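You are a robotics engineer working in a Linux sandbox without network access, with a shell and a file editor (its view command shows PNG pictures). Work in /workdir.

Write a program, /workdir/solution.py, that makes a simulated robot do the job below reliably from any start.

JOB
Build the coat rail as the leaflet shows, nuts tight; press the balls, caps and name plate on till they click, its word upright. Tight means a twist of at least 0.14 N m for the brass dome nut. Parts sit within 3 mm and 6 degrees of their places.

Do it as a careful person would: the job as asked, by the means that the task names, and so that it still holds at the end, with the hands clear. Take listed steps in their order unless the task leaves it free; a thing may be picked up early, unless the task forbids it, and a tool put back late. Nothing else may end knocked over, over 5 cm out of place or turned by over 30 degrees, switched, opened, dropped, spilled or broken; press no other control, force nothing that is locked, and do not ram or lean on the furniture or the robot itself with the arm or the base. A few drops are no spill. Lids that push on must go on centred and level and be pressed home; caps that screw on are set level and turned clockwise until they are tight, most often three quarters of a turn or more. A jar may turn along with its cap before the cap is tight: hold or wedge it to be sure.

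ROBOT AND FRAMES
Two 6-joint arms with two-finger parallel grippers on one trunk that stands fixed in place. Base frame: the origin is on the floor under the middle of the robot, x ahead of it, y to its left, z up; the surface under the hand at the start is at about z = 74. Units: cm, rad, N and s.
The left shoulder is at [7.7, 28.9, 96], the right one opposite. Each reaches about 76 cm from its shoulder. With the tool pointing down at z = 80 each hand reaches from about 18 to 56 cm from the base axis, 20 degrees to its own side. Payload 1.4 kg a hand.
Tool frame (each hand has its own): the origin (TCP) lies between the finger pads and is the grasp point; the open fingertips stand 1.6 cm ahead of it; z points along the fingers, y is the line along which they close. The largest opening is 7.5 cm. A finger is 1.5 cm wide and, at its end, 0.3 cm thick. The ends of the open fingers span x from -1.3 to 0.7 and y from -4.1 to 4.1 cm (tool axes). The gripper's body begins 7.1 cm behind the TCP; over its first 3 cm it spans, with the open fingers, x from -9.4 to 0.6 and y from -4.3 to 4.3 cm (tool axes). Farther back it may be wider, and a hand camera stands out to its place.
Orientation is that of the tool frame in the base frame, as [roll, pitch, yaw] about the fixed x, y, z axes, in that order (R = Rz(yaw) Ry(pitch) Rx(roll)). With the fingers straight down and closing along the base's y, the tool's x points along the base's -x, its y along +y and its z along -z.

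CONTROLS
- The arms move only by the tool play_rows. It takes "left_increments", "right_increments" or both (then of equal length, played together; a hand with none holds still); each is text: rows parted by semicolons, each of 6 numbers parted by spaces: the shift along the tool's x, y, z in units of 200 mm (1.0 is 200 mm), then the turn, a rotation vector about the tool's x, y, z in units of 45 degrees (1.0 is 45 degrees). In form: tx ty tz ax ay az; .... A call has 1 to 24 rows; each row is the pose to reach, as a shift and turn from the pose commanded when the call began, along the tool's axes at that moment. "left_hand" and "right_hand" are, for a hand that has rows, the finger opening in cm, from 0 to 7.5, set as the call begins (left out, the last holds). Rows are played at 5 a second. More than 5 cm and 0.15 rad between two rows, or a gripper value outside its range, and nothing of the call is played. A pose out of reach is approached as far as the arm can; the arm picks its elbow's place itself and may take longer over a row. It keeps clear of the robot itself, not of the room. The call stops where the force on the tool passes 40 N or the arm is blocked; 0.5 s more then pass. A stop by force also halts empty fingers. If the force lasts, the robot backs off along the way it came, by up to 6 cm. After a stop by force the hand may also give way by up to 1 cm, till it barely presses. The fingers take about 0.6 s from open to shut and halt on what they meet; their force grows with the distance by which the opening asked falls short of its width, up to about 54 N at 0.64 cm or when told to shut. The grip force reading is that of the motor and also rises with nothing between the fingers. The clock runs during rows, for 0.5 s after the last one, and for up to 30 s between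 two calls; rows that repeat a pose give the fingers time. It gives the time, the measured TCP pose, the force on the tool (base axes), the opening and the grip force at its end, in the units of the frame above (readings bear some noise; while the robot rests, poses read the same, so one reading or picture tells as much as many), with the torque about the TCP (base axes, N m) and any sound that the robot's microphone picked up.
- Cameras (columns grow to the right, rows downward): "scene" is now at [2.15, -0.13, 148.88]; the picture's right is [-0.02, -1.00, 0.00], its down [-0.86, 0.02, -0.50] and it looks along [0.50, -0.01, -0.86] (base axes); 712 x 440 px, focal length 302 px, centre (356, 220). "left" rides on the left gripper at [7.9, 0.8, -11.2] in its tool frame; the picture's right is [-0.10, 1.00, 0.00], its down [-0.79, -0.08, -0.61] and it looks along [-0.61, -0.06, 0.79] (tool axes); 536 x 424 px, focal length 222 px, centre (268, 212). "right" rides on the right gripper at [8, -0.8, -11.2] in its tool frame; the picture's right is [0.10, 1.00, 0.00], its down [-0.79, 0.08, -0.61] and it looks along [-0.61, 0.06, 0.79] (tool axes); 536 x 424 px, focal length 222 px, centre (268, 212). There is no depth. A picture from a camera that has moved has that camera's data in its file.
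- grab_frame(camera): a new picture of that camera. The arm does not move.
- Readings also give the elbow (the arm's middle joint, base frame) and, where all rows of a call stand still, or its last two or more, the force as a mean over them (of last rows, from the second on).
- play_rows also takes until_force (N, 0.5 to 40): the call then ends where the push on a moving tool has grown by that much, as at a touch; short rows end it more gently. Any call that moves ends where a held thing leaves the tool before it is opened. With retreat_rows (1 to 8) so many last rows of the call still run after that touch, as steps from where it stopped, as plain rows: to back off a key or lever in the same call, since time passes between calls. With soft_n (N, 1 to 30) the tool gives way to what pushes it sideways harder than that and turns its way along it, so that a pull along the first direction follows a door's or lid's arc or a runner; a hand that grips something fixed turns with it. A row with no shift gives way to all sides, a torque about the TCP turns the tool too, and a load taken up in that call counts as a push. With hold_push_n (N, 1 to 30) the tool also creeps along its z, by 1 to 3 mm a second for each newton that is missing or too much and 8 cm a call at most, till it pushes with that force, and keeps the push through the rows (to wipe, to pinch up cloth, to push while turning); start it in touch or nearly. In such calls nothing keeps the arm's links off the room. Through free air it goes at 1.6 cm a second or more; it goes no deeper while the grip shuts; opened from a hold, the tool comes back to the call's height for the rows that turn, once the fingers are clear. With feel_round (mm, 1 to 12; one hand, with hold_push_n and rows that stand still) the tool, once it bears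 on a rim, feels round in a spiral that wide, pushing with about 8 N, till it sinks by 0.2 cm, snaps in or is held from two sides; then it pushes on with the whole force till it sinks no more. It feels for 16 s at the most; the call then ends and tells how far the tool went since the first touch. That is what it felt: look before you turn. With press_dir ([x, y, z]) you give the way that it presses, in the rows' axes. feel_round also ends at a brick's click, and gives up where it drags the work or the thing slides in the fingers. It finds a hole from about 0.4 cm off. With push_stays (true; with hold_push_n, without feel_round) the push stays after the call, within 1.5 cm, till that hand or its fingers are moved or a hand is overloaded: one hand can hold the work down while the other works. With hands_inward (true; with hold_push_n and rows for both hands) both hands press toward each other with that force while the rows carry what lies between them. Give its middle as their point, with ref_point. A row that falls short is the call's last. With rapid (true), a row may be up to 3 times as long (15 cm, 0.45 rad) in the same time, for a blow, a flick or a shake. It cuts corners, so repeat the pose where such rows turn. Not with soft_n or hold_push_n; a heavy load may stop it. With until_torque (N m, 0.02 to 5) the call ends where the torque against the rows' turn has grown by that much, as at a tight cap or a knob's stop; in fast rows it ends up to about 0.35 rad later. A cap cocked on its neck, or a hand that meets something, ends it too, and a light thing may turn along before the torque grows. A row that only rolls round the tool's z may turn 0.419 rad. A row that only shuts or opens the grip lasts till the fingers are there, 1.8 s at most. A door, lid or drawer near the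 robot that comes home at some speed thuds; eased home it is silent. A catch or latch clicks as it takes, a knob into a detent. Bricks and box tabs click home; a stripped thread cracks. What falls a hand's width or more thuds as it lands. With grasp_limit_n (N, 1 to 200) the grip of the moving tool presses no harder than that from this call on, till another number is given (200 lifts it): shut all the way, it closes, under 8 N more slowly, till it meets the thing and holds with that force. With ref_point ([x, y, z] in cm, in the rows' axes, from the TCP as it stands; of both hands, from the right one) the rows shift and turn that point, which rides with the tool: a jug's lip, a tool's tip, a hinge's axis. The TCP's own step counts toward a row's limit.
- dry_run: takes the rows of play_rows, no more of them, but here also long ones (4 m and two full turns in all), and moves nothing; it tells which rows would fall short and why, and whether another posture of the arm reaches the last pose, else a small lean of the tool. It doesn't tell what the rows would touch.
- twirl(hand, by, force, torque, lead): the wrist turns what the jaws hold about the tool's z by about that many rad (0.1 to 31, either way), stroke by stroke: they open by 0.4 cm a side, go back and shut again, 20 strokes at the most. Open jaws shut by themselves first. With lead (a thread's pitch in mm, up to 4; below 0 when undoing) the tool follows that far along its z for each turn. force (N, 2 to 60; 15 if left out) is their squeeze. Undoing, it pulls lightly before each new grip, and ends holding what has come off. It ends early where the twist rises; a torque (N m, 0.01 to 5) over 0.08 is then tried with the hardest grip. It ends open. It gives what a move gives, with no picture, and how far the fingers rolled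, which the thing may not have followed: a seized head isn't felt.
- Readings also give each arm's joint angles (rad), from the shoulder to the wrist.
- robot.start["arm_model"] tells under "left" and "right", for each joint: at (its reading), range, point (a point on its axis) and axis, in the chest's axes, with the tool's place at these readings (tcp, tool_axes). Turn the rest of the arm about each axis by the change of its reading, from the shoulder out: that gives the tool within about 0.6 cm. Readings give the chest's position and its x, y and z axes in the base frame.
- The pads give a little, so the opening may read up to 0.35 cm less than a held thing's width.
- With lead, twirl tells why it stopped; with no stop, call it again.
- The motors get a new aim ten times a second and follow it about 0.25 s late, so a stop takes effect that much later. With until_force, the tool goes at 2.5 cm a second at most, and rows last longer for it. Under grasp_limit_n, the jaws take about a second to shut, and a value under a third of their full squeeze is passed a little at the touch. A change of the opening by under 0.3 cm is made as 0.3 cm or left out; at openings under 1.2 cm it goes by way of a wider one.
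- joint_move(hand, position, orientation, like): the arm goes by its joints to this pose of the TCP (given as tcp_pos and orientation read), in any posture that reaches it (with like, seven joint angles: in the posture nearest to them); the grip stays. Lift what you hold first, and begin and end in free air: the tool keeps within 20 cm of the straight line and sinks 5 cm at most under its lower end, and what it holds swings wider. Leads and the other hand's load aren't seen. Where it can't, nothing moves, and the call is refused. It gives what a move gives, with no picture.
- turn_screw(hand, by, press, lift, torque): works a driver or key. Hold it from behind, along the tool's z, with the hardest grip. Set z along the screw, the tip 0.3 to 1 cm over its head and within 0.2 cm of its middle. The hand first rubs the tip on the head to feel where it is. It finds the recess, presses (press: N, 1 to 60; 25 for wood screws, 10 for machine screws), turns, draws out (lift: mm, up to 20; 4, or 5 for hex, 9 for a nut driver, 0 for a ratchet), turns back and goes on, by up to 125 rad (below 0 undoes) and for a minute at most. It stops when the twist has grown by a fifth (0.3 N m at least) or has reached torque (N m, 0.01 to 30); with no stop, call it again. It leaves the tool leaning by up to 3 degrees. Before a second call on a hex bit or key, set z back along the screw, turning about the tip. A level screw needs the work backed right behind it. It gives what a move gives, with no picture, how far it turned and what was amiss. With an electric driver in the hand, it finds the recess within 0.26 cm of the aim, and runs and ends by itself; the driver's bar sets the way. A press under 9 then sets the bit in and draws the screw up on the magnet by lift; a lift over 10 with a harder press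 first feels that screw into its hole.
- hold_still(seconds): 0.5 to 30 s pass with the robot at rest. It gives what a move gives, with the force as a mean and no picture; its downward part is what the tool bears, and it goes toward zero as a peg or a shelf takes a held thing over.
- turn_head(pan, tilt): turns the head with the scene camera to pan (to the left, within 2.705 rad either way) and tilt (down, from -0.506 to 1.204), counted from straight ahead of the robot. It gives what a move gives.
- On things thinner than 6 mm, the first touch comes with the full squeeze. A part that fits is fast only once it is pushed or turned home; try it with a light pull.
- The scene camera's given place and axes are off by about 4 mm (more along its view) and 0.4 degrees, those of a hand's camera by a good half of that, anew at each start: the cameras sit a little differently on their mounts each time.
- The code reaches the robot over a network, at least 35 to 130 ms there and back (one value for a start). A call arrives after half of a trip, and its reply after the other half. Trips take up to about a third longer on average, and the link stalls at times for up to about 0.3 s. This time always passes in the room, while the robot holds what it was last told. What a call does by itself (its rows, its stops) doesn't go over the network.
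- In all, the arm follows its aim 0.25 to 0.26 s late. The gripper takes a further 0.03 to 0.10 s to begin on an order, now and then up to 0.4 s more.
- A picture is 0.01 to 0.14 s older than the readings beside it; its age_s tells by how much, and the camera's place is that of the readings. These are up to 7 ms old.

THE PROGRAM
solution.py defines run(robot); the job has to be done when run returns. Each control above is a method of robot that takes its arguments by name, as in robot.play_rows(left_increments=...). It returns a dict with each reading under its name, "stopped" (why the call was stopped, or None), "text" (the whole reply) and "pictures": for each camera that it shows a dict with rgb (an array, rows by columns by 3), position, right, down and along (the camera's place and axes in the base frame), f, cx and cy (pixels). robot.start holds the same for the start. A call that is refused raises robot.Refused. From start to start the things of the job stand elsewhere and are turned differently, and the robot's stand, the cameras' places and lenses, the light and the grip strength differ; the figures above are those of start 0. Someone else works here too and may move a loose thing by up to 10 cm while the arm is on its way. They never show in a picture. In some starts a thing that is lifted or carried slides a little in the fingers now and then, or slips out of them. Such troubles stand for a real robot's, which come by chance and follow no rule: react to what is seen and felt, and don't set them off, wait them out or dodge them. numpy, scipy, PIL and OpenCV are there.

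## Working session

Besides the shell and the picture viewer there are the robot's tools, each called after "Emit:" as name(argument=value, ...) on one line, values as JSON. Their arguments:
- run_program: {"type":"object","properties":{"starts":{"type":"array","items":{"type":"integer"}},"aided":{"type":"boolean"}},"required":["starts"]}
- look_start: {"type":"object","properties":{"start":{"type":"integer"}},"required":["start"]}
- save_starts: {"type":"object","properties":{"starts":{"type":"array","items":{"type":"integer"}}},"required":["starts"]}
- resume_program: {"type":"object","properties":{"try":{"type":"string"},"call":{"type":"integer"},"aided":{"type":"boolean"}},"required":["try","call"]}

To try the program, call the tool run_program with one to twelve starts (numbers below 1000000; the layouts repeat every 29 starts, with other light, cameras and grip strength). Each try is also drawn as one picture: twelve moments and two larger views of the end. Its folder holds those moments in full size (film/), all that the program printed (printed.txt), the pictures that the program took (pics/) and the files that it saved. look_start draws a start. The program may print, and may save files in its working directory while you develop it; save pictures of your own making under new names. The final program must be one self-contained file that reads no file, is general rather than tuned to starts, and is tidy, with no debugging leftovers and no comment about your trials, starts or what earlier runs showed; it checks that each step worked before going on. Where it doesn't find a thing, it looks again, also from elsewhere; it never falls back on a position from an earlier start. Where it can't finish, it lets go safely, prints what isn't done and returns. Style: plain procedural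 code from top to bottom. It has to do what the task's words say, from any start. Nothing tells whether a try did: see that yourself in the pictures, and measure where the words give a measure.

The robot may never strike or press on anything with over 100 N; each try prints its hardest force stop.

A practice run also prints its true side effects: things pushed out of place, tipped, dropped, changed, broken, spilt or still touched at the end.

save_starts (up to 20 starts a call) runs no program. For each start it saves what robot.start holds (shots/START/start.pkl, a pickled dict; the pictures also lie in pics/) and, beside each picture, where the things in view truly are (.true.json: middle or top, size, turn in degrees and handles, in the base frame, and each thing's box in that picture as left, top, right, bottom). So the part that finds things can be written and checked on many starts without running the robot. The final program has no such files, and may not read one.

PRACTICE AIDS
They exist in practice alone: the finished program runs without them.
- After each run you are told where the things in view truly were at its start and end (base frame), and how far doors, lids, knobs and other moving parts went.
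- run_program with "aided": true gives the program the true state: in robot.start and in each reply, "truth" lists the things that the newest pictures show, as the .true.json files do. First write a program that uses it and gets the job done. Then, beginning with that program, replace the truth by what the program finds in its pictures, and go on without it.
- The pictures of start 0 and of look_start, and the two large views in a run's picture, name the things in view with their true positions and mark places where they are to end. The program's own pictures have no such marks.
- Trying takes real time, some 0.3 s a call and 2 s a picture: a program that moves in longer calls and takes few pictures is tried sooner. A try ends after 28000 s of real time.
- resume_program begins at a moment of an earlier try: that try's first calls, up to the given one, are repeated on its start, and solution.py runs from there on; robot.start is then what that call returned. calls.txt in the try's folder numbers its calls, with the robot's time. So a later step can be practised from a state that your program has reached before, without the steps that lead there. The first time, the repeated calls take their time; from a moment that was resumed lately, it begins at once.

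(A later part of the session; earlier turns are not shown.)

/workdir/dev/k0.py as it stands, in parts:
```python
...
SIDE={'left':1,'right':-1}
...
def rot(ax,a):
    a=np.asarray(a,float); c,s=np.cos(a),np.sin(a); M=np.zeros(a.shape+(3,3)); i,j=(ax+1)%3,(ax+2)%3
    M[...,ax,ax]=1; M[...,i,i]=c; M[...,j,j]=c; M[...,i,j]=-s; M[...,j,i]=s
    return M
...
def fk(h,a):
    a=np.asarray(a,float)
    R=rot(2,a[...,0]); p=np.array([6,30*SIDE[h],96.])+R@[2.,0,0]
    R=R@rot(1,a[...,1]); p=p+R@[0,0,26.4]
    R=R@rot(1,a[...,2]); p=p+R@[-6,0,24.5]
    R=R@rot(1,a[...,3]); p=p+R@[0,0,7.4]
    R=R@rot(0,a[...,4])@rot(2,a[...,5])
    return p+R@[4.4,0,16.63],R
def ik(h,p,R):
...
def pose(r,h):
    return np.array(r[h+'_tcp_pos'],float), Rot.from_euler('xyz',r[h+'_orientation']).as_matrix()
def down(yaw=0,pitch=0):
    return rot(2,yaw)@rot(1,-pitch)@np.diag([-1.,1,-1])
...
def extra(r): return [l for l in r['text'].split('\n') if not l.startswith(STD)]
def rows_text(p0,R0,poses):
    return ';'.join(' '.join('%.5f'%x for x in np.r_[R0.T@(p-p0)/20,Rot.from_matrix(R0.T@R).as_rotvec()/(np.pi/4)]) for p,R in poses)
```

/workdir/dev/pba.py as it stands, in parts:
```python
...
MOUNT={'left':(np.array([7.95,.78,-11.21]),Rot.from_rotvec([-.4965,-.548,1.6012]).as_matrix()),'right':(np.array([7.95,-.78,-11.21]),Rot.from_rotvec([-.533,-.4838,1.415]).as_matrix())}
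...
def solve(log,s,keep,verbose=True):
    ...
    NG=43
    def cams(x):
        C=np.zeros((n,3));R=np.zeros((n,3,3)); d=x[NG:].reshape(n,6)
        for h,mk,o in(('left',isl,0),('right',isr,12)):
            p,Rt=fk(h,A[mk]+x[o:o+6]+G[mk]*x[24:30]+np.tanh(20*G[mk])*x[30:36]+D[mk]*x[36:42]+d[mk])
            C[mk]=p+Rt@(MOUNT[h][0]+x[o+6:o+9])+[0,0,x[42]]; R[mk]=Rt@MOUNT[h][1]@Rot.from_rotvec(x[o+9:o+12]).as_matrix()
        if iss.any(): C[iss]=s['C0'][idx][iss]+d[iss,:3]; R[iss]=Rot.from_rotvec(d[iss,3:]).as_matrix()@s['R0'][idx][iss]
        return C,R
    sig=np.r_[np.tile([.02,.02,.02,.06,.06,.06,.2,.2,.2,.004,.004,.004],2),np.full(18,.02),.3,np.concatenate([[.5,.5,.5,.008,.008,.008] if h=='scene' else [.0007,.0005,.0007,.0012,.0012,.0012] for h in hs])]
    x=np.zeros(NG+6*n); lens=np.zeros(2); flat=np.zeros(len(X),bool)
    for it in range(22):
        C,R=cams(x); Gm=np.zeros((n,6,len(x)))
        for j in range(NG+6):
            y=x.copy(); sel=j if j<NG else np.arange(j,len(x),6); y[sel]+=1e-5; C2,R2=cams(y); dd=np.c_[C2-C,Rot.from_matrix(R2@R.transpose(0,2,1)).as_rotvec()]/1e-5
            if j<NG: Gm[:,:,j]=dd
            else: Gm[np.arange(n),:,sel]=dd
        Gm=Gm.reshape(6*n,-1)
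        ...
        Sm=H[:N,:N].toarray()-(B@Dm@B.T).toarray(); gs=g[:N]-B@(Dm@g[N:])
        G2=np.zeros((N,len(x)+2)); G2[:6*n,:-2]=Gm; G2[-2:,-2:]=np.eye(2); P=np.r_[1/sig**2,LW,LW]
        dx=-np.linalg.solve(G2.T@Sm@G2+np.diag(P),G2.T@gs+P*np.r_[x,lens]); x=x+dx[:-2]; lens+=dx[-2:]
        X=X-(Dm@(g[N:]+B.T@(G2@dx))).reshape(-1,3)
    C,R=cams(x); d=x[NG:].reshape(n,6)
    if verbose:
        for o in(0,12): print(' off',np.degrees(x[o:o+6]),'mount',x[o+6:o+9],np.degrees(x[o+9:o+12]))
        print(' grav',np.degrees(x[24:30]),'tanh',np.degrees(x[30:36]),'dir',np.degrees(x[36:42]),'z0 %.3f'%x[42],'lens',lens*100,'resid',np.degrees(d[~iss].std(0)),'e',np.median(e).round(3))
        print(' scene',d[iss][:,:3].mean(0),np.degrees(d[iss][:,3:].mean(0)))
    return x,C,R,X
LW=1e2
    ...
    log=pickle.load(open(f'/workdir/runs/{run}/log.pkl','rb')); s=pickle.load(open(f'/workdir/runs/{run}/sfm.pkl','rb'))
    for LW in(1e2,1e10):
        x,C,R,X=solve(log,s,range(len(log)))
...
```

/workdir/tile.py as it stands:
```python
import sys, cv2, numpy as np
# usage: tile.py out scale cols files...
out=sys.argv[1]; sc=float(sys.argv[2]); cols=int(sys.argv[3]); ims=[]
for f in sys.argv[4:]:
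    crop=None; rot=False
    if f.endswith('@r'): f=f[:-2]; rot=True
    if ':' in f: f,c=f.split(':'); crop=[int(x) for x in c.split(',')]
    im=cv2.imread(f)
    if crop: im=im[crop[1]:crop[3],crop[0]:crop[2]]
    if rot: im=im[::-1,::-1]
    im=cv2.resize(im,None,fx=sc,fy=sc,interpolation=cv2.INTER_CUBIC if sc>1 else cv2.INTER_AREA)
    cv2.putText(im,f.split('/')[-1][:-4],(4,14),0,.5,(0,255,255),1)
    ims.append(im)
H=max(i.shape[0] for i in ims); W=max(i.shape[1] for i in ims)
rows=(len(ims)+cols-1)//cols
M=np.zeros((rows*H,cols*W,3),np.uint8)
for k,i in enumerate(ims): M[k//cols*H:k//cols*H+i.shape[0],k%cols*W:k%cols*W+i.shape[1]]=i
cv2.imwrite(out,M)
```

```bash
cd /workdir/dev; python3 - <<'E'
s=open('pba.py').read()
s=s.replace("NG=43","NG=43+2*NX")
s=s.replace("C[mk]=p+Rt@(MOUNT[h][0]+x[o+6:o+9])+[0,0,x[42]];","""ex=x[43+NX*(o>0):][:NX]; a=A[mk]; R1=rot(2,a[:,0]); R2=R1@rot(1,a[:,1]); R3=R2@rot(1,a[:,2]); R4=R3@rot(1,a[:,3])
            p=p+ex[:3]+R1@ex[3:6]+R2@ex[6:9]+R3@ex[9:12]+R4@ex[12:15]
            C[mk]=p+Rt@(MOUNT[h][0]+x[o+6:o+9])+[0,0,x[42]];""")
s=s.replace("np.full(18,.02),.3,","np.full(18,.02),1e-4,np.tile(SX,2),")
s=s.replace("        print(' scene'","        print(' extra',x[43:43+NX],'\\n      ',x[43+NX:NG])\n        print(' scene'")
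s=s.replace("LW=1e2\n","LW=1e10;NX=15\n")
s=s.replace("for LW in(1e2,1e10):","for SX in([1,1,1]+[1]*12,[1,1,1]+[1e-4]*12):")
open('pba.py','w').write(s)
E
export OMP_NUM_THREADS=1 OPENBLAS_NUM_THREADS=1; time python3 pba.py 006_start0 006_start58
```

```text
 off [ 0.009  0.54  -0.203  2.03  -0.669  0.479] mount [-0.25  -0.257  0.386] [-0.126  0.069  0.143]
 off [ 0.098  0.159 -0.323 -3.127 -0.83  -2.226] mount [-0.077 -0.054 -0.293] [-0.124  0.075  0.067]
 grav [ 0.     0.051 -0.065  0.494  0.499 -0.674] tanh [ 0.     0.699 -0.526  0.097  0.067  0.05 ] dir [-0.058 -0.032 -0.015 -0.002 -0.036 -0.027] z0 0.000 lens [0. 0.] resid [0.051 0.016 0.018 0.04  0.053 0.05 ] e 0.29
 extra [ 0.063 -0.216  0.051  0.157 -0.     0.051 -0.463 -0.    -0.235  0.205 -0.    -0.209  0.09  -0.    -0.084] 
       [-1.884  0.398  0.237  0.108  0.     0.237 -0.39   0.    -0.35   0.469  0.    -0.202  0.089  0.    -0.07 ]
 scene [ 0.151 -0.015 -0.085] [-0.695  0.836  0.072]
 off [ 0.026  0.245 -0.188  1.735 -0.663  0.481] mount [-0.14  -0.255  0.445] [-0.123  0.071  0.146]
 off [ 0.116 -0.041  0.212 -4.003 -0.836 -2.225] mount [ 0.061 -0.07  -0.202] [-0.133  0.07   0.066]
 grav [ 0.     0.037  0.075  0.309  0.52  -0.688] tanh [0.    0.205 0.024 0.11  0.066 0.061] dir [-0.058 -0.031 -0.011 -0.002 -0.036 -0.027] z0 0.000 lens [0. 0.] resid [0.052 0.017 0.02  0.042 0.052 0.05 ] e 0.291
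 extra [ 0.136  0.006  0.287  0.     0.     0.    -0.     0.     0.    -0.     0.     0.     0.     0.     0.   ] 
       [-1.899  0.022  0.629 -0.     0.     0.    -0.     0.    -0.     0.     0.    -0.     0.     0.     0.   ]
 scene [ 0.147 -0.002  0.618] [-0.737  0.828  0.067]
 off [ 0.213  0.403 -0.311  2.432 -0.688  0.505] mount [-0.133 -0.412  0.387] [ 0.141 -0.13   0.047]
 off [ 0.311  0.326 -0.494 -2.949 -0.809 -2.256] mount [ 0.087 -0.341 -0.151] [-0.055 -0.191 -0.04 ]
 grav [ 0.     0.051 -0.045  0.47   0.757 -0.634] tanh [ 0.     0.729 -0.804  0.104  0.049  0.059] dir [-0.061 -0.029 -0.005  0.021 -0.025 -0.008] z0 0.000 lens [0. 0.] resid [0.055 0.019 0.02  0.044 0.056 0.048] e 0.287
 extra [-0.52   0.349  0.186  0.177 -0.001  0.186 -0.425 -0.001  0.155  0.282 -0.001  0.157  0.065 -0.001 -0.058] 
       [-2.337  0.074  0.375  0.144 -0.003  0.375 -0.516 -0.003  0.085  0.444 -0.003  0.19   0.017 -0.003  0.075]
 scene [ 0.238 -0.035 -0.324] [-0.271  1.306  0.089]
 off [ 0.176  0.218 -0.063  1.668 -0.684  0.501] mount [-0.2   -0.417  0.319] [ 0.137 -0.124  0.051]
 off [ 0.267 -0.035  0.217 -3.999 -0.813 -2.267] mount [ 0.022 -0.338 -0.134] [-0.052 -0.195 -0.043]
 grav [ 0.     0.038  0.042  0.391  0.75  -0.664] tanh [0.    0.183 0.154 0.106 0.048 0.065] dir [-0.06  -0.028 -0.006  0.023 -0.025 -0.009] z0 0.000 lens [0. 0.] resid [0.055 0.019 0.021 0.045 0.058 0.048] e 0.287
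 extra [-0.508  0.155  0.376  0.    -0.     0.    -0.    -0.     0.    -0.    -0.     0.     0.    -0.    -0.   ] 
       [-2.381  0.205  0.626  0.    -0.     0.    -0.    -0.    -0.     0.    -0.     0.    -0.    -0.     0.   ]
 scene [ 0.241 -0.03  -0.7  ] [-0.29   1.316  0.048]
real	0m16.108s
user	0m15.734s
sys	0m0.368s
```

```bash
cd /workdir
cd dev; cat > crops.py <<'E'
from k0 import *
def load(run):
    log=pickle.load(open(f'/workdir/runs/{run}/log.pkl','rb')); x,C,R,X=pickle.load(open(f'/workdir/runs/{run}/pba.pkl','rb')); M=pickle.load(open(f'/workdir/runs/{run}/sfm.pkl','rb'))['M']
    return [dict(rgb=l['pic']['rgb'],c=C[i],R=R[i],f=l['pic']['f'],pp=np.array([l['pic']['cx']-.5,l['pic']['cy']-.5]),cam=l['cam'],mask=M[l['cam']]) for i,l in enumerate(log)]
def proj(v,P):
    Y=(np.asarray(P,float)-v['c'])@v['R']; return Y[...,:2]/Y[...,2:]*v['f']+v['pp'],Y[...,2]
def facing(v,P,half,n=200):
    d=P-v['c']; D=np.linalg.norm(d); d=d/D; r=np.cross(d,[0,0,1.]); r/=np.linalg.norm(r); u=np.cross(d,r)
    g=np.linspace(-half,half,n); Q=P+g[None,:,None]*r+g[:,None,None]*u
    uv,_=proj(v,Q); return cv2.remap(v['rgb'],uv[...,0].astype('f4'),uv[...,1].astype('f4'),cv2.INTER_CUBIC)
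def best(V,P,k):
    out=[]
    for i,v in enumerate(V):
        uv,z=proj(v,P)
        if z>0 and 15<uv[0]<520 and 15<uv[1]<410 and v['mask'][int(uv[1]),int(uv[0])]: out.append((np.linalg.norm(P-v['c']),i))
    return [i for _,i in sorted(out)[:k]]
if __name__=='__main__':
    V=load('006_start0'); rows=[]
    for P,half in(([48.2,45.2,77.3],5.5),([40.0,9.9,75.6],2.2),([35.2,3.9,75.1],2.2),([45.6,8.2,75.1],2.2),([39.5,-4.5,74.5],3),([55.5,15.5,77.5],3)):
        P=np.array(P); ims=[facing(V[i],P,half) for i in best(V,P,8)]
        rows.append(np.hstack(ims+[np.zeros_like(ims[0])]*(8-len(ims))))
    cv2.imwrite('/workdir/v/a.png',np.vstack(rows)[:,:,::-1])
E
python3 crops.py
```

```text
(no output)
```

View /workdir/v/a.png

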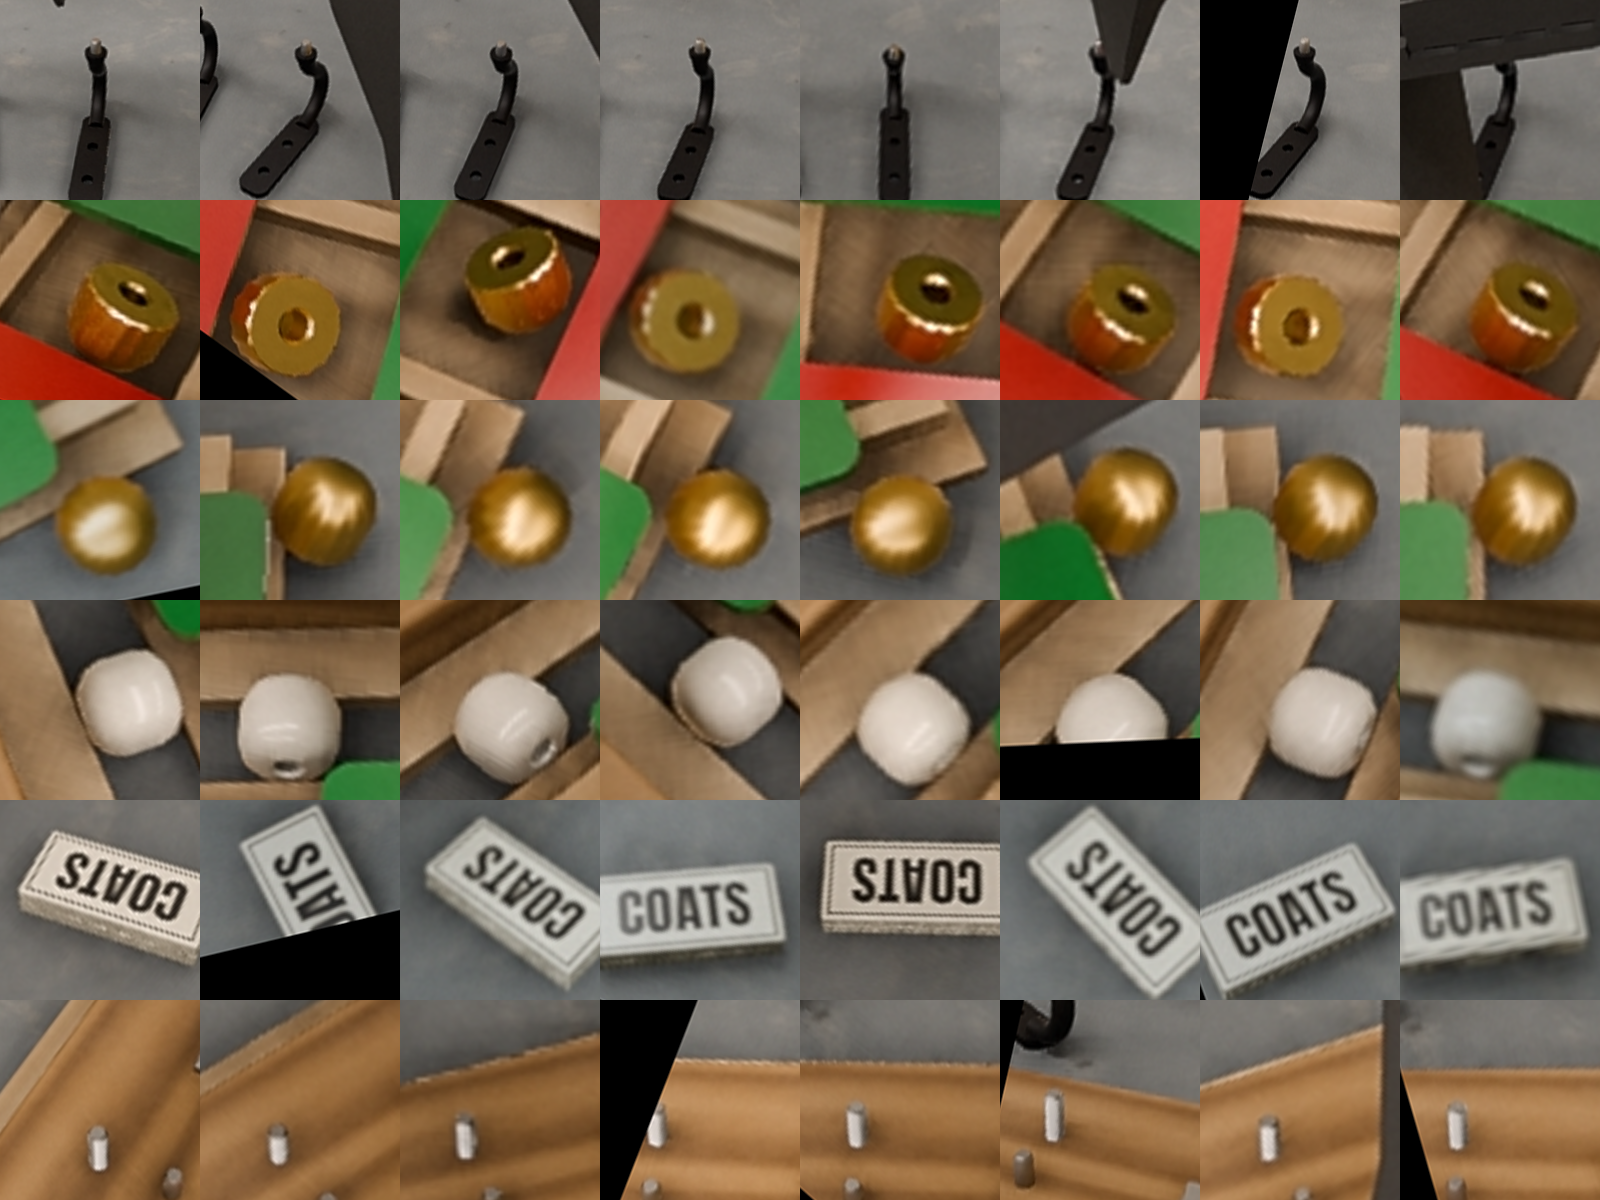

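```bash
cd /workdir/dev; cat > ortho.py <<'E'
from crops import *
def warp(v,Q,mask=True):
    uv,z=proj(v,Q); uv=uv.astype('f4'); im=cv2.remap(v['rgb'],uv[...,0],uv[...,1],cv2.INTER_CUBIC)
    m=cv2.remap(v['mask'].astype('u1'),uv[...,0],uv[...,1],cv2.INTER_NEAREST)*(z>0)
    return im,m>0
def grid(x0,x1,y0,y1,z,res):
    X,Y=np.meshgrid(np.arange(x1,x0,-res),np.arange(y1,y0,-res),indexing='ij'); return np.stack([X,Y,0*X+z],-1)
def ortho(V,Q):
    acc=0;W=1e-9
    for v in V:
        if v['cam']=='scene': continue
        im,m=warp(v,Q); d=Q-v['c']; D=np.linalg.norm(d,axis=-1); w=m*(np.abs(d[...,2])/D**2*20)**6
        acc=acc+im*w[...,None]; W=W+w
    return (acc/W[...,None]).astype('u1')
def height(V,x0,x1,y0,y1,zs):
    out=[]
    for z in zs:
        Q=grid(x0,x1,y0,y1,z,.06); L=[]
        for v in V:
            if v['cam']=='scene' or np.linalg.norm(v['c']-Q.mean((0,1)))>38: continue
            im,m=warp(v,Q)
            if m.mean()<.98: continue
            g=im.mean(2).astype('f4'); g=cv2.GaussianBlur(g,(0,0),1.5)-cv2.GaussianBlur(g,(0,0),6); L.append(g/np.linalg.norm(g))
        out.append(np.linalg.norm(np.mean(L,0)))
    return zs[np.argmax(out)],max(out),len(L)
def ticks(im,x1,y1,res):
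    im=im.copy()
    for x in range(int(x1),int(x1-im.shape[0]*res),-1):
        r=int((x1-x)/res); cv2.line(im,(0,r),(8,r),(0,255,255)); cv2.putText(im,str(x),(10,r+4),0,.35,(255,255,0))
    for y in range(int(y1),int(y1-im.shape[1]*res),-1):
        r=int((y1-y)/res); cv2.line(im,(r,0),(r,8),(0,255,255)); cv2.putText(im,str(y),(r-6,20),0,.35,(255,255,0))
    return im
if __name__=='__main__':
    V=load('006_start0'); zs=np.arange(73.5,78.5,.05)
    for n,b in dict(rail=(50,57,8,20),plate=(38,43,11.8,14.2),name=(37,41,-6.5,-4),peg=(46,52,-34,-24),table=(32,35,30,42),clip=(53.5,55.5,6,11)).items(): print(n,height(V,*b,zs))
    im=ticks(ortho(V,grid(34,63,-16,33,76.6,1/32)),63,33,1/32)
    cv2.imwrite('/workdir/v/a.png',im[:,:,::-1])
E
python3 ortho.py
```

```text
rail (np.float64(76.49999999999983), np.float32(0.83934575), 12)
plate (np.float64(75.79999999999987), np.float32(0.9706797), 29)
name (np.float64(74.89999999999992), np.float32(0.96894985), 29)
peg (np.float64(74.94999999999992), np.float32(0.80079496), 9)
table (np.float64(74.44999999999995), np.float32(0.9283456), 2)
clip (np.float64(76.59999999999982), np.float32(0.9445157), 24)
```

View /workdir/v/a.png

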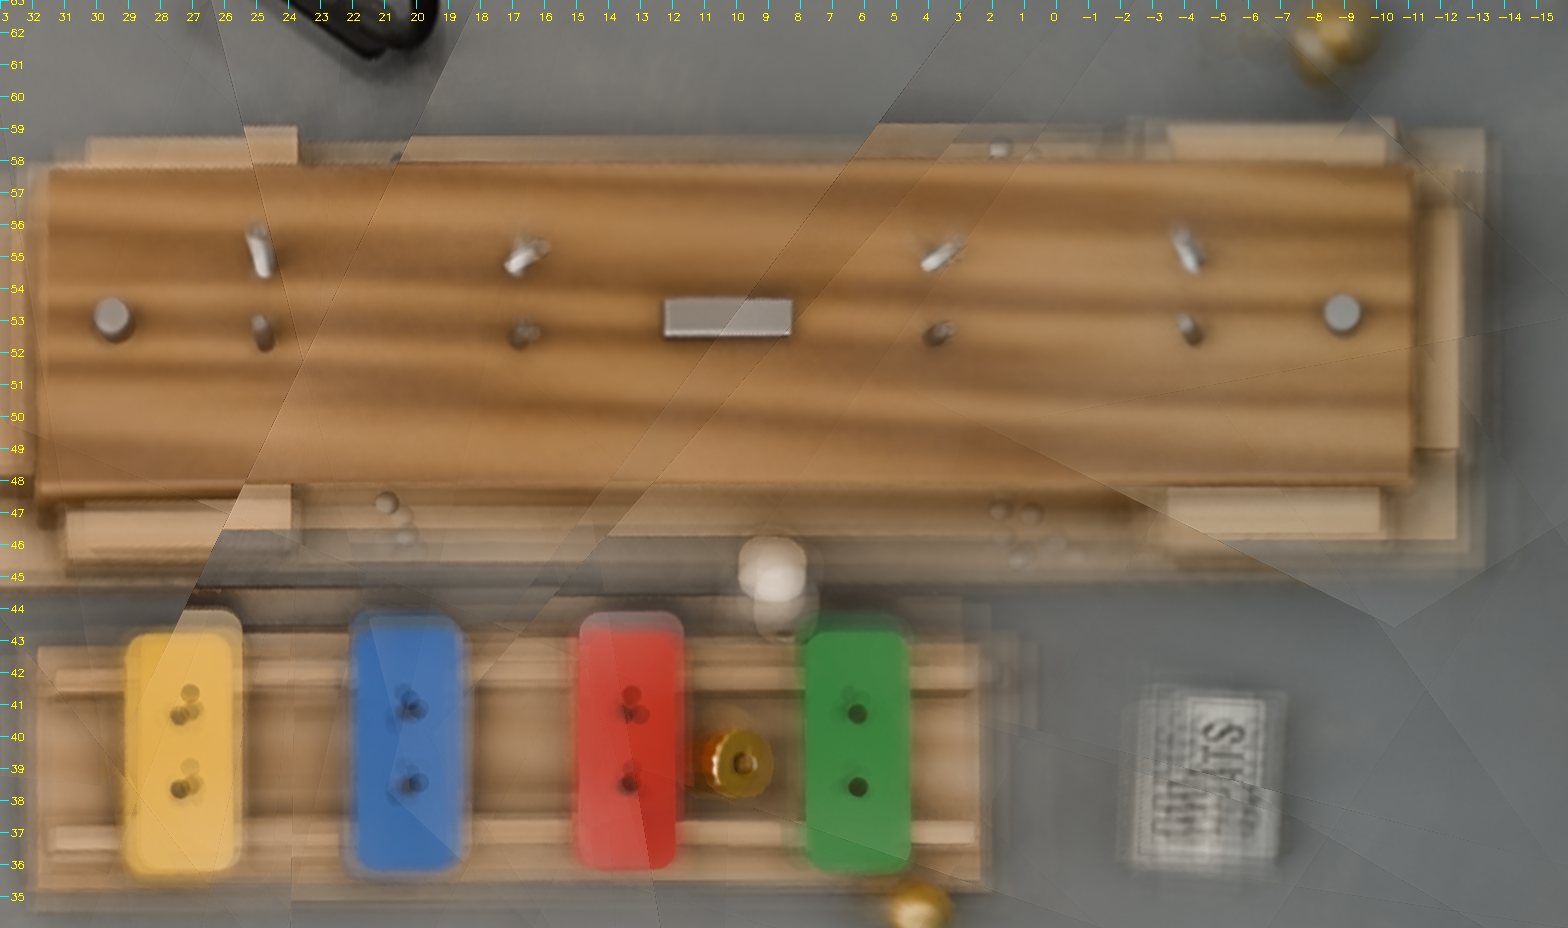

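```bash
cd /workdir
cd dev; cat > e2.py <<'E'
def run(robot):
    F=open('log.txt','w'); log=[]
    S={'r':robot.start}; cmd={h:pose(robot.start,h) for h in SIDE}
    def play(h,poses,**k):
        for i in range(0,len(poses),24):
            P=poses[i:i+24]
            r=robot.play_rows(**{h+'_increments':rows_text(*cmd[h],P)},**k)
            cmd[h]=P[-1]; S['r']=r
            if extra(r) or r['stopped']: print(extra(r),r['stopped'],file=F); cmd[h]=pose(r,h)
        return r
    def go(h,p,R,**k):
        a0,_=ik(h,*cmd[h]); a1,ok=ik(h,np.array(p,float),R)
        if not ok: print('NOIK',p,file=F); return False
        for n in range(1,80):
            P,Rs=fk(h,a0+np.linspace(0,1,n+1)[:,None]*(a1-a0))
            if np.linalg.norm(np.diff(P,axis=0),axis=1).max()<4 and Rot.from_matrix(Rs[:-1].transpose(0,2,1)@Rs[1:]).magnitude().max()<.14: break
        P[:,2]=np.maximum(P[:,2],min(P[0,2],P[-1,2]))
        r=play(h,list(zip(P[1:],Rs[1:]))+[(P[-1],Rs[-1])],**k)
        return True
    def grab(c,tag=''):
        r=robot.grab_frame(camera=c)
        log.append(dict(cam=c,tag=tag,pic=r['pictures'][c],truth=r.get('truth'),read={k:v for k,v in S['r'].items() if k not in('pictures','truth')},cmd=dict(cmd)))
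    def show(tag,h,p,R):
        pp,RR=pose(S['r'],h); print(tag,'%.1f'%S['r']['clock'],np.round(pp-p,2),np.round(1000*(ik(h,pp,RR)[0]-ik(h,p,R)[0])).astype(int),S['r'][h+'_contact_force'],file=F)
    park={h:([20,50*s,100],down(.9*s)) for h,s in SIDE.items()}
    for h in SIDE: go(h,*park[h])
    h='left'; rng=np.random.default_rng(0)
    for k in range(9):
        p=np.array([rng.uniform(42,52),rng.uniform(10,25),rng.uniform(84,88)]); R=down(0,rng.uniform(.2,.5)); a=ik(h,p,R)[0]
        go(h,p+rng.normal(size=3)*2,R); go(h,p,R); show('arrive',h,p,R)
        if k%3==0:
            S['r']=robot.hold_still(seconds=1); show('  hold',h,p,R)
            for i in range(5):
                c=ik(h,*cmd[h])[0]+a-ik(h,*pose(S['r'],h))[0]; play(h,[fk(h,c)]); show('  corr',h,p,R)
        if k%3==1:
            for amp in (.02,.012):
                play(h,[fk(h,a+np.array([1,1,-1,1,1,1])*amp*(1-i/10)*(-1)**(i//2)) for i in range(10)]+[(p,R)]); show('  dither',h,p,R)
            for i in range(3): play(h,[(p,R)]); show('  same',h,p,R)
        if k%3==2:
            for i in range(6): play(h,[(p-[0,0,.1*(i+1)],R)]); show('  stepz',h,p,R)
            for i in range(6): play(h,[(p-[0,.1*(i+1),.6],R)]); show('  stepy',h,p,R)
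    # hook profile views
    for yaw in(.9,.45,0,-.45,-.9):
        for d,pit in((3,.5),):
            c=np.array([48.6,45.2,0]); p=c-rot(2,.36+yaw)@[5.5,0,0]+[0,0,83]
            if go('left',p,down(.36+yaw,pit)): grab('left','hook')
    for p,R in(([50,17,80],down(0,.55)),([53,17,81],down(0,.3)),([51,26,80],down(0,.55)),([52,12,80],down(-.3,.5)),([53,20,81],down(-1.3,.5))):
        go('left',np.add(p,[0,0,6]),R); go('left',p,R); grab('left','rail'); go('left',np.add(p,[0,0,6]),R)
    go('left',*park['left'])
    for yaw in(0,.8):
        p=np.array([57,-36,0])-rot(2,yaw)@[4,0,0]+[0,0,80]; go('right',p+[0,0,7],down(yaw,.55)); go('right',p,down(yaw,.55)); grab('right','cap'); go('right',p+[0,0,7],down(yaw,.55))
    go('right',[34,-12,104],down(1.3,.9)); grab('right','bg')
    for gap in(2.2,):
        for yaw in np.arange(-2.4,1.3,.4):
            for pit in(0,.7):
                if go('left',[38,12,92],down(yaw,pit),left_hand=gap): grab('right','grip')
    pickle.dump(log,open('log.pkl','wb'))
E
cat k0.py e2.py > ../solution.py
```

```text
(no output)
```

Emit:
run_program(starts=[0])

```text
start 0: the program ran to its end; ended at 190 s after 169 calls; force stops 0; side effects: none; picture: runs/007_start0/film.png
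truly, at the start (base frame, cm): red back plate middle [40.7, 13.0, 75.7], turned -90.0 degrees; swan neck hook middle [48.6, 45.2, 77.3], turned 95.0 degrees; yellow back plate middle [40.7, 26.9, 75.7], turned -90.0 degrees; swan neck hook middle [66.1, 22.2, 77.3], turned -37.0 degrees; green back plate middle [40.7, 5.9, 75.7], turned -90.0 degrees; swan neck hook middle [47.9, 52.4, 77.3], turned 115.0 degrees; blue back plate middle [40.7, 19.9, 75.7], turned -90.0 degrees; swan neck hook middle [38.1, 47.3, 77.3], turned -8.0 degrees; brass dome nut middle [35.5, 3.9, 75.1], turned 83.0 degrees; white ball middle [55.3, -29.9, 75.9], turned 141.0 degrees; brass dome nut middle [38.0, -23.7, 74.9], turned -32.0 degrees; white ball middle [41.4, -37.6, 75.0], turned -2.0 degrees; brass dome nut middle [64.5, -8.5, 74.9], turned -35.0 degrees; white ball middle [45.9, 8.2, 75.1], turned -93.0 degrees; brass dome nut middle [40.3, 9.9, 75.6], turned 142.0 degrees; white ball middle [67.4, -16.5, 75.0], turned -115.0 degrees
truly, at the end (base frame, cm): red back plate middle [40.7, 13.0, 75.7], turned -90.0 degrees; swan neck hook middle [48.6, 45.2, 77.3], turned 95.0 degrees; yellow back plate middle [40.7, 26.9, 75.7], turned -90.0 degrees; swan neck hook middle [66.1, 22.2, 77.3], turned -37.0 degrees; green back plate middle [40.7, 5.9, 75.7], turned -90.0 degrees; swan neck hook middle [47.9, 52.4, 77.3], turned 115.0 degrees; blue back plate middle [40.7, 19.9, 75.7], turned -90.0 degrees; swan neck hook middle [38.1, 47.3, 77.3], turned -8.0 degrees; brass dome nut middle [35.5, 3.9, 75.1], turned 83.0 degrees; white ball middle [55.3, -29.9, 75.9], turned 141.0 degrees; brass dome nut middle [38.0, -23.7, 74.9], turned -32.0 degrees; white ball middle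 [41.4, -37.6, 75.0], turned -2.0 degrees; brass dome nut middle [64.5, -8.5, 74.9], turned -35.0 degrees; white ball middle [45.9, 8.2, 75.1], turned -93.0 degrees; brass dome nut middle [40.3, 9.9, 75.6], turned 142.0 degrees; white ball middle [67.4, -16.5, 75.0], turned -115.0 degrees
```

```bash
cd /workdir; cat runs/007_start0/log.txt | head -100
```

```text
arrive 11.7 [-0.16  0.03 -0.06] [ 1 -3  8 -2  4  2] [-2.2, 0.5, 0.8]
  hold 13.3 [-0.16  0.02 -0.05] [ 1 -3  8 -2  4  2] [-1.3, 0.3, 0.1]
  corr 14.2 [ 0.19 -0.06  0.1 ] [ -1   5 -13   5  -2   3] [-1.4, 0.2, -0.7]
  corr 15.0 [-0.18  0.08 -0.19] [ 0 -3 13 -6 -1 -2] [-1.4, 0.5, -1.1]
  corr 15.8 [ 0.04 -0.01  0.1 ] [ 0 -2  0 -1 -1 -3] [-0.1, 0.9, -0.2]
  corr 16.6 [0.04 0.   0.06] [ 0 -2  2 -2 -1 -3] [-0.2, -1.0, 0.0]
  corr 17.4 [ 0.13 -0.1   0.01] [ -1  10 -17  10   1   3] [2.6, -1.5, -0.1]
arrive 19.8 [-0.15  0.28 -0.23] [ 5 -2 12 -6  0  1] [1.7, -0.4, -0.4]
  dither 22.6 [-0.06 -0.03 -0.13] [-2  3  0  1  0  4] [0.4, -0.2, -0.2]
  dither 25.3 [ 0.02 -0.   -0.02] [ 0 -2  5 -7  2  2] [-1.4, 0.3, -0.4]
  same 26.1 [ 0.02 -0.   -0.02] [ 0 -2  5 -7  2  2] [-1.0, 1.9, -0.7]
  same 26.9 [ 0.03 -0.01 -0.02] [ 0 -2  4 -6  1  2] [-1.6, 0.3, -0.7]
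  same 27.7 [ 0.03 -0.01 -0.02] [ 0 -2  4 -6  1  2] [-1.3, 0.2, 0.3]
arrive 29.6 [-0.02  0.15 -0.14] [  3  -3  11 -10   4   8] [-0.6, 0.1, -0.3]
  stepz 30.4 [ 0.02  0.08 -0.12] [ 3 -1  7 -9  6  8] [1.7, -1.3, 0.6]
  stepz 31.2 [ 0.02  0.08 -0.14] [  3  -1   8 -10   6   8] [-0.5, 0.0, 0.8]
  stepz 32.0 [-0.02  0.04 -0.23] [  2  -1  12 -13   5   6] [0.0, 0.7, 1.6]
  stepz 32.8 [-0.06  0.05 -0.3 ] [  1   0  12 -12   4   6] [-0.1, 0.0, 1.3]
  stepz 33.6 [-0.01  0.04 -0.53] [  2   5  14 -19   4   6] [-0.2, 0.3, 1.3]
  stepz 34.4 [-0.01  0.04 -0.53] [  2   5  14 -19   4   6] [-0.2, 0.8, -0.1]
  stepy 35.1 [-0.04  0.02 -0.63] [  1   5  18 -22   4   5] [0.3, -0.8, -0.3]
  stepy 35.9 [-0.13 -0.12 -0.64] [ -2   3  21 -24   5   2] [-0.8, 0.1, -0.6]
  stepy 36.7 [-0.14 -0.23 -0.64] [ -4   5  19 -23   4   0] [-0.2, 0.2, 0.1]
  stepy 37.5 [-0.15 -0.3  -0.67] [ -6   6  18 -23   3  -1] [-0.8, 0.1, 0.1]
  stepy 38.2 [-0.07 -0.42 -0.63] [ -8   8  12 -22   2  -3] [-0.8, 0.5, 0.6]
  stepy 39.0 [-0.05 -0.59 -0.61] [-11  12   6 -18   1  -6] [-2.4, 0.7, 0.3]
arrive 41.4 [-0.06 -0.09 -0.02] [-3  0  1  1 -3 -4] [-0.7, 0.1, -1.2]
  hold 42.9 [-0.05 -0.09 -0.01] [-3  0  0  1 -3 -4] [0.4, -0.7, -0.2]
  corr 43.7 [-0.01  0.08  0.03] [ 1 -1  0  2 -1  1] [-0.5, -0.2, -0.8]
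  corr 44.5 [ 0.11 -0.02  0.1 ] [-1  2 -6  4 -2 -1] [-1.7, 0.0, 0.5]
  corr 45.3 [-0.01  0.05 -0.07] [ 1  1  1 -1 -1  0] [0.7, -0.7, 0.5]
  corr 46.0 [-0.04  0.08 -0.09] [ 5  1  2  0 10  8] [0.5, -0.8, 0.4]
  corr 46.8 [ 0.01  0.   -0.05] [ 2 -2  5 -7  4 -1] [2.1, 0.0, 0.0]
arrive 49.0 [-0.14 -0.01 -0.17] [-1 -3 12 -9 -2  0] [-0.1, 0.5, -0.8]
  dither 51.7 [-0.11  0.06 -0.03] [ 3 -1  2  3  4 -3] [0.9, 0.0, 0.0]
  dither 54.5 [ 0.06 -0.01  0.11] [-1  3 -9  8 -4 -2] [-1.4, 1.0, -0.1]
  same 55.3 [ 0.06 -0.01  0.11] [-1  3 -9  8 -4 -2] [-1.7, 0.0, 0.0]
  same 56.1 [ 0.06 -0.01  0.11] [-1  3 -9  8 -4 -2] [-1.5, 0.2, -0.5]
  same 56.8 [ 0.07 -0.01  0.11] [-1  3 -9  8 -4 -1] [-1.2, 0.6, 1.0]
arrive 59.2 [-0.12 -0.07 -0.08] [-4  2 -1  5 -4 -5] [1.9, -0.5, 0.3]
  stepz 60.0 [-0.16 -0.05 -0.19] [-3  3  2  3 -3 -4] [1.2, -0.1, -0.2]
  stepz 60.8 [-0.11 -0.04 -0.22] [-3  3  4 -2 -3 -3] [0.8, -0.8, -0.1]
  stepz 61.5 [-0.16 -0.01 -0.34] [-3  3  9 -7 -4 -5] [0.8, -1.3, 0.4]
  stepz 62.3 [-0.08 -0.03 -0.38] [ -2   4  11 -13  -3  -4] [-0.7, -0.2, 0.9]
  stepz 63.1 [-0.07  0.02 -0.51] [ -1   8   9 -13  -4  -3] [-0.8, -0.5, -0.3]
  stepz 63.8 [-0.02  0.04 -0.56] [ -1   8  12 -19  -4  -2] [0.2, -0.8, -0.1]
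  stepy 64.6 [-0.07  0.   -0.61] [ -2   9  13 -18  -3  -2] [-0.5, -0.4, 0.3]
  stepy 65.4 [ 0.04 -0.16 -0.56] [ -4  11  10 -21  -3  -2] [-1.0, 0.4, -0.1]
  stepy 66.2 [-0.06 -0.25 -0.7 ] [ -8  14  10 -20  -4  -4] [-2.5, 0.9, 0.4]
  stepy 67.0 [-0.07 -0.33 -0.66] [ -9  13   9 -19  -3  -5] [-0.3, 0.0, -0.4]
  stepy 67.7 [ 0.04 -0.45 -0.64] [-10  16   5 -20  -2  -6] [-0.3, 0.8, 0.3]
  stepy 68.5 [ 0.07 -0.58 -0.55] [-14  16   1 -18  -5  -9] [-0.6, 1.0, 0.6]
arrive 70.8 [-0.03  0.09 -0.21] [ 3  2  5 -6  5  6] [1.7, -0.9, 0.0]
  hold 72.4 [-0.04  0.1  -0.21] [ 3  2  6 -6  5  6] [1.1, -0.4, -0.5]
  corr 73.2 [ 0.07 -0.02  0.07] [ 1  0 -3  1  3  4] [-1.3, 0.3, -0.5]
  corr 74.0 [ 0.03 -0.05  0.09] [-3  1 -6  6 -7 -3] [0.1, -0.3, -0.6]
  corr 74.7 [-0.1   0.06 -0.1 ] [ 2 -1  6 -2  4 -2] [1.5, -0.5, -0.6]
  corr 75.5 [0.07 0.02 0.09] [ 2 -1 -3  2  1 -3] [0.4, 0.0, -0.7]
  corr 76.3 [-0.11 -0.08 -0.02] [-5  0  0  4 -7 -5] [1.1, -0.1, -0.3]
arrive 78.4 [-0.18  0.03 -0.18] [-2  0  6 -2 -4  3] [1.1, -0.2, -0.7]
  dither 81.2 [-0.17  0.04 -0.03] [ 2 -6 11 -5  3  0] [-0.1, -1.2, 0.0]
  dither 84.0 [-0.01 -0.03  0.02] [ 0  0 -2  2  1  3] [0.0, -0.9, -0.2]
  same 84.8 [-0.02 -0.03  0.03] [ 0  0 -1  2  1  3] [-1.3, 0.6, 0.6]
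  same 85.5 [-0.02 -0.03  0.02] [ 0  0 -1  2  1  3] [-0.6, 0.3, 0.2]
  same 86.3 [-0.02 -0.03  0.02] [ 0  0 -1  2  1  3] [-1.0, -1.0, 0.4]
arrive 88.6 [-0.06  0.02  0.04] [-2 -6  8 -5 -8 -6] [-0.9, 0.2, 1.4]
  stepz 89.4 [-0.07  0.04 -0.11] [-2 -1  6 -4 -8 -6] [-2.2, 0.1, 0.5]
  stepz 90.2 [-0.08 -0.01 -0.18] [-3 -1 10 -9 -8 -5] [0.3, -0.5, 0.5]
  stepz 91.0 [-0.1  -0.   -0.31] [ -3   0  14 -14  -8  -7] [0.3, 0.1, 0.2]
  stepz 91.7 [-0.1  -0.   -0.31] [ -3   0  14 -14  -8  -7] [0.0, -0.7, 0.1]
  stepz 92.5 [-0.13  0.02 -0.41] [ -3   0  18 -19  -7  -6] [-0.1, -0.2, 0.6]
  stepz 93.3 [-0.14  0.07 -0.51] [ -2  -1  24 -26  -7  -5] [-0.8, -0.1, 0.3]
  stepy 94.1 [-0.14 -0.01 -0.52] [ -4  -1  23 -26  -7  -5] [0.0, 0.7, 0.6]
  stepy 94.8 [-0.07 -0.13 -0.56] [ -6   3  19 -25  -7  -6] [-0.7, -0.1, 0.2]
  stepy 95.6 [-0.08 -0.17 -0.59] [ -6   5  17 -23  -6  -7] [-0.2, 0.4, 0.0]
  stepy 96.4 [-0.08 -0.32 -0.56] [-10   4  17 -24  -8 -10] [-0.6, 1.0, -0.2]
  stepy 97.2 [-0.03 -0.49 -0.64] [-14   8  14 -25  -8 -14] [-1.8, 0.7, -0.4]
  stepy 97.9 [ 0.03 -0.55 -0.53] [-15   7  11 -23  -8 -15] [-1.5, 0.1, 0.0]
NOIK [38, 12, 92]
```

```bash
cd /workdir; P=runs/007_start0/pics; L=($(ls $P/*left.png)); R=($(ls $P/*right.png)); echo ${#L[@]} ${#R[@]}; python3 tile.py v/a.png 1 3 ${L[1]}@r ${L[5]}@r ${L[6]}@r ${L[8]}@r ${L[9]}@r ${R[1]}@r ${R[5]}@r ${R[11]}@r ${R[17]}@r
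```

```text
11 23
```

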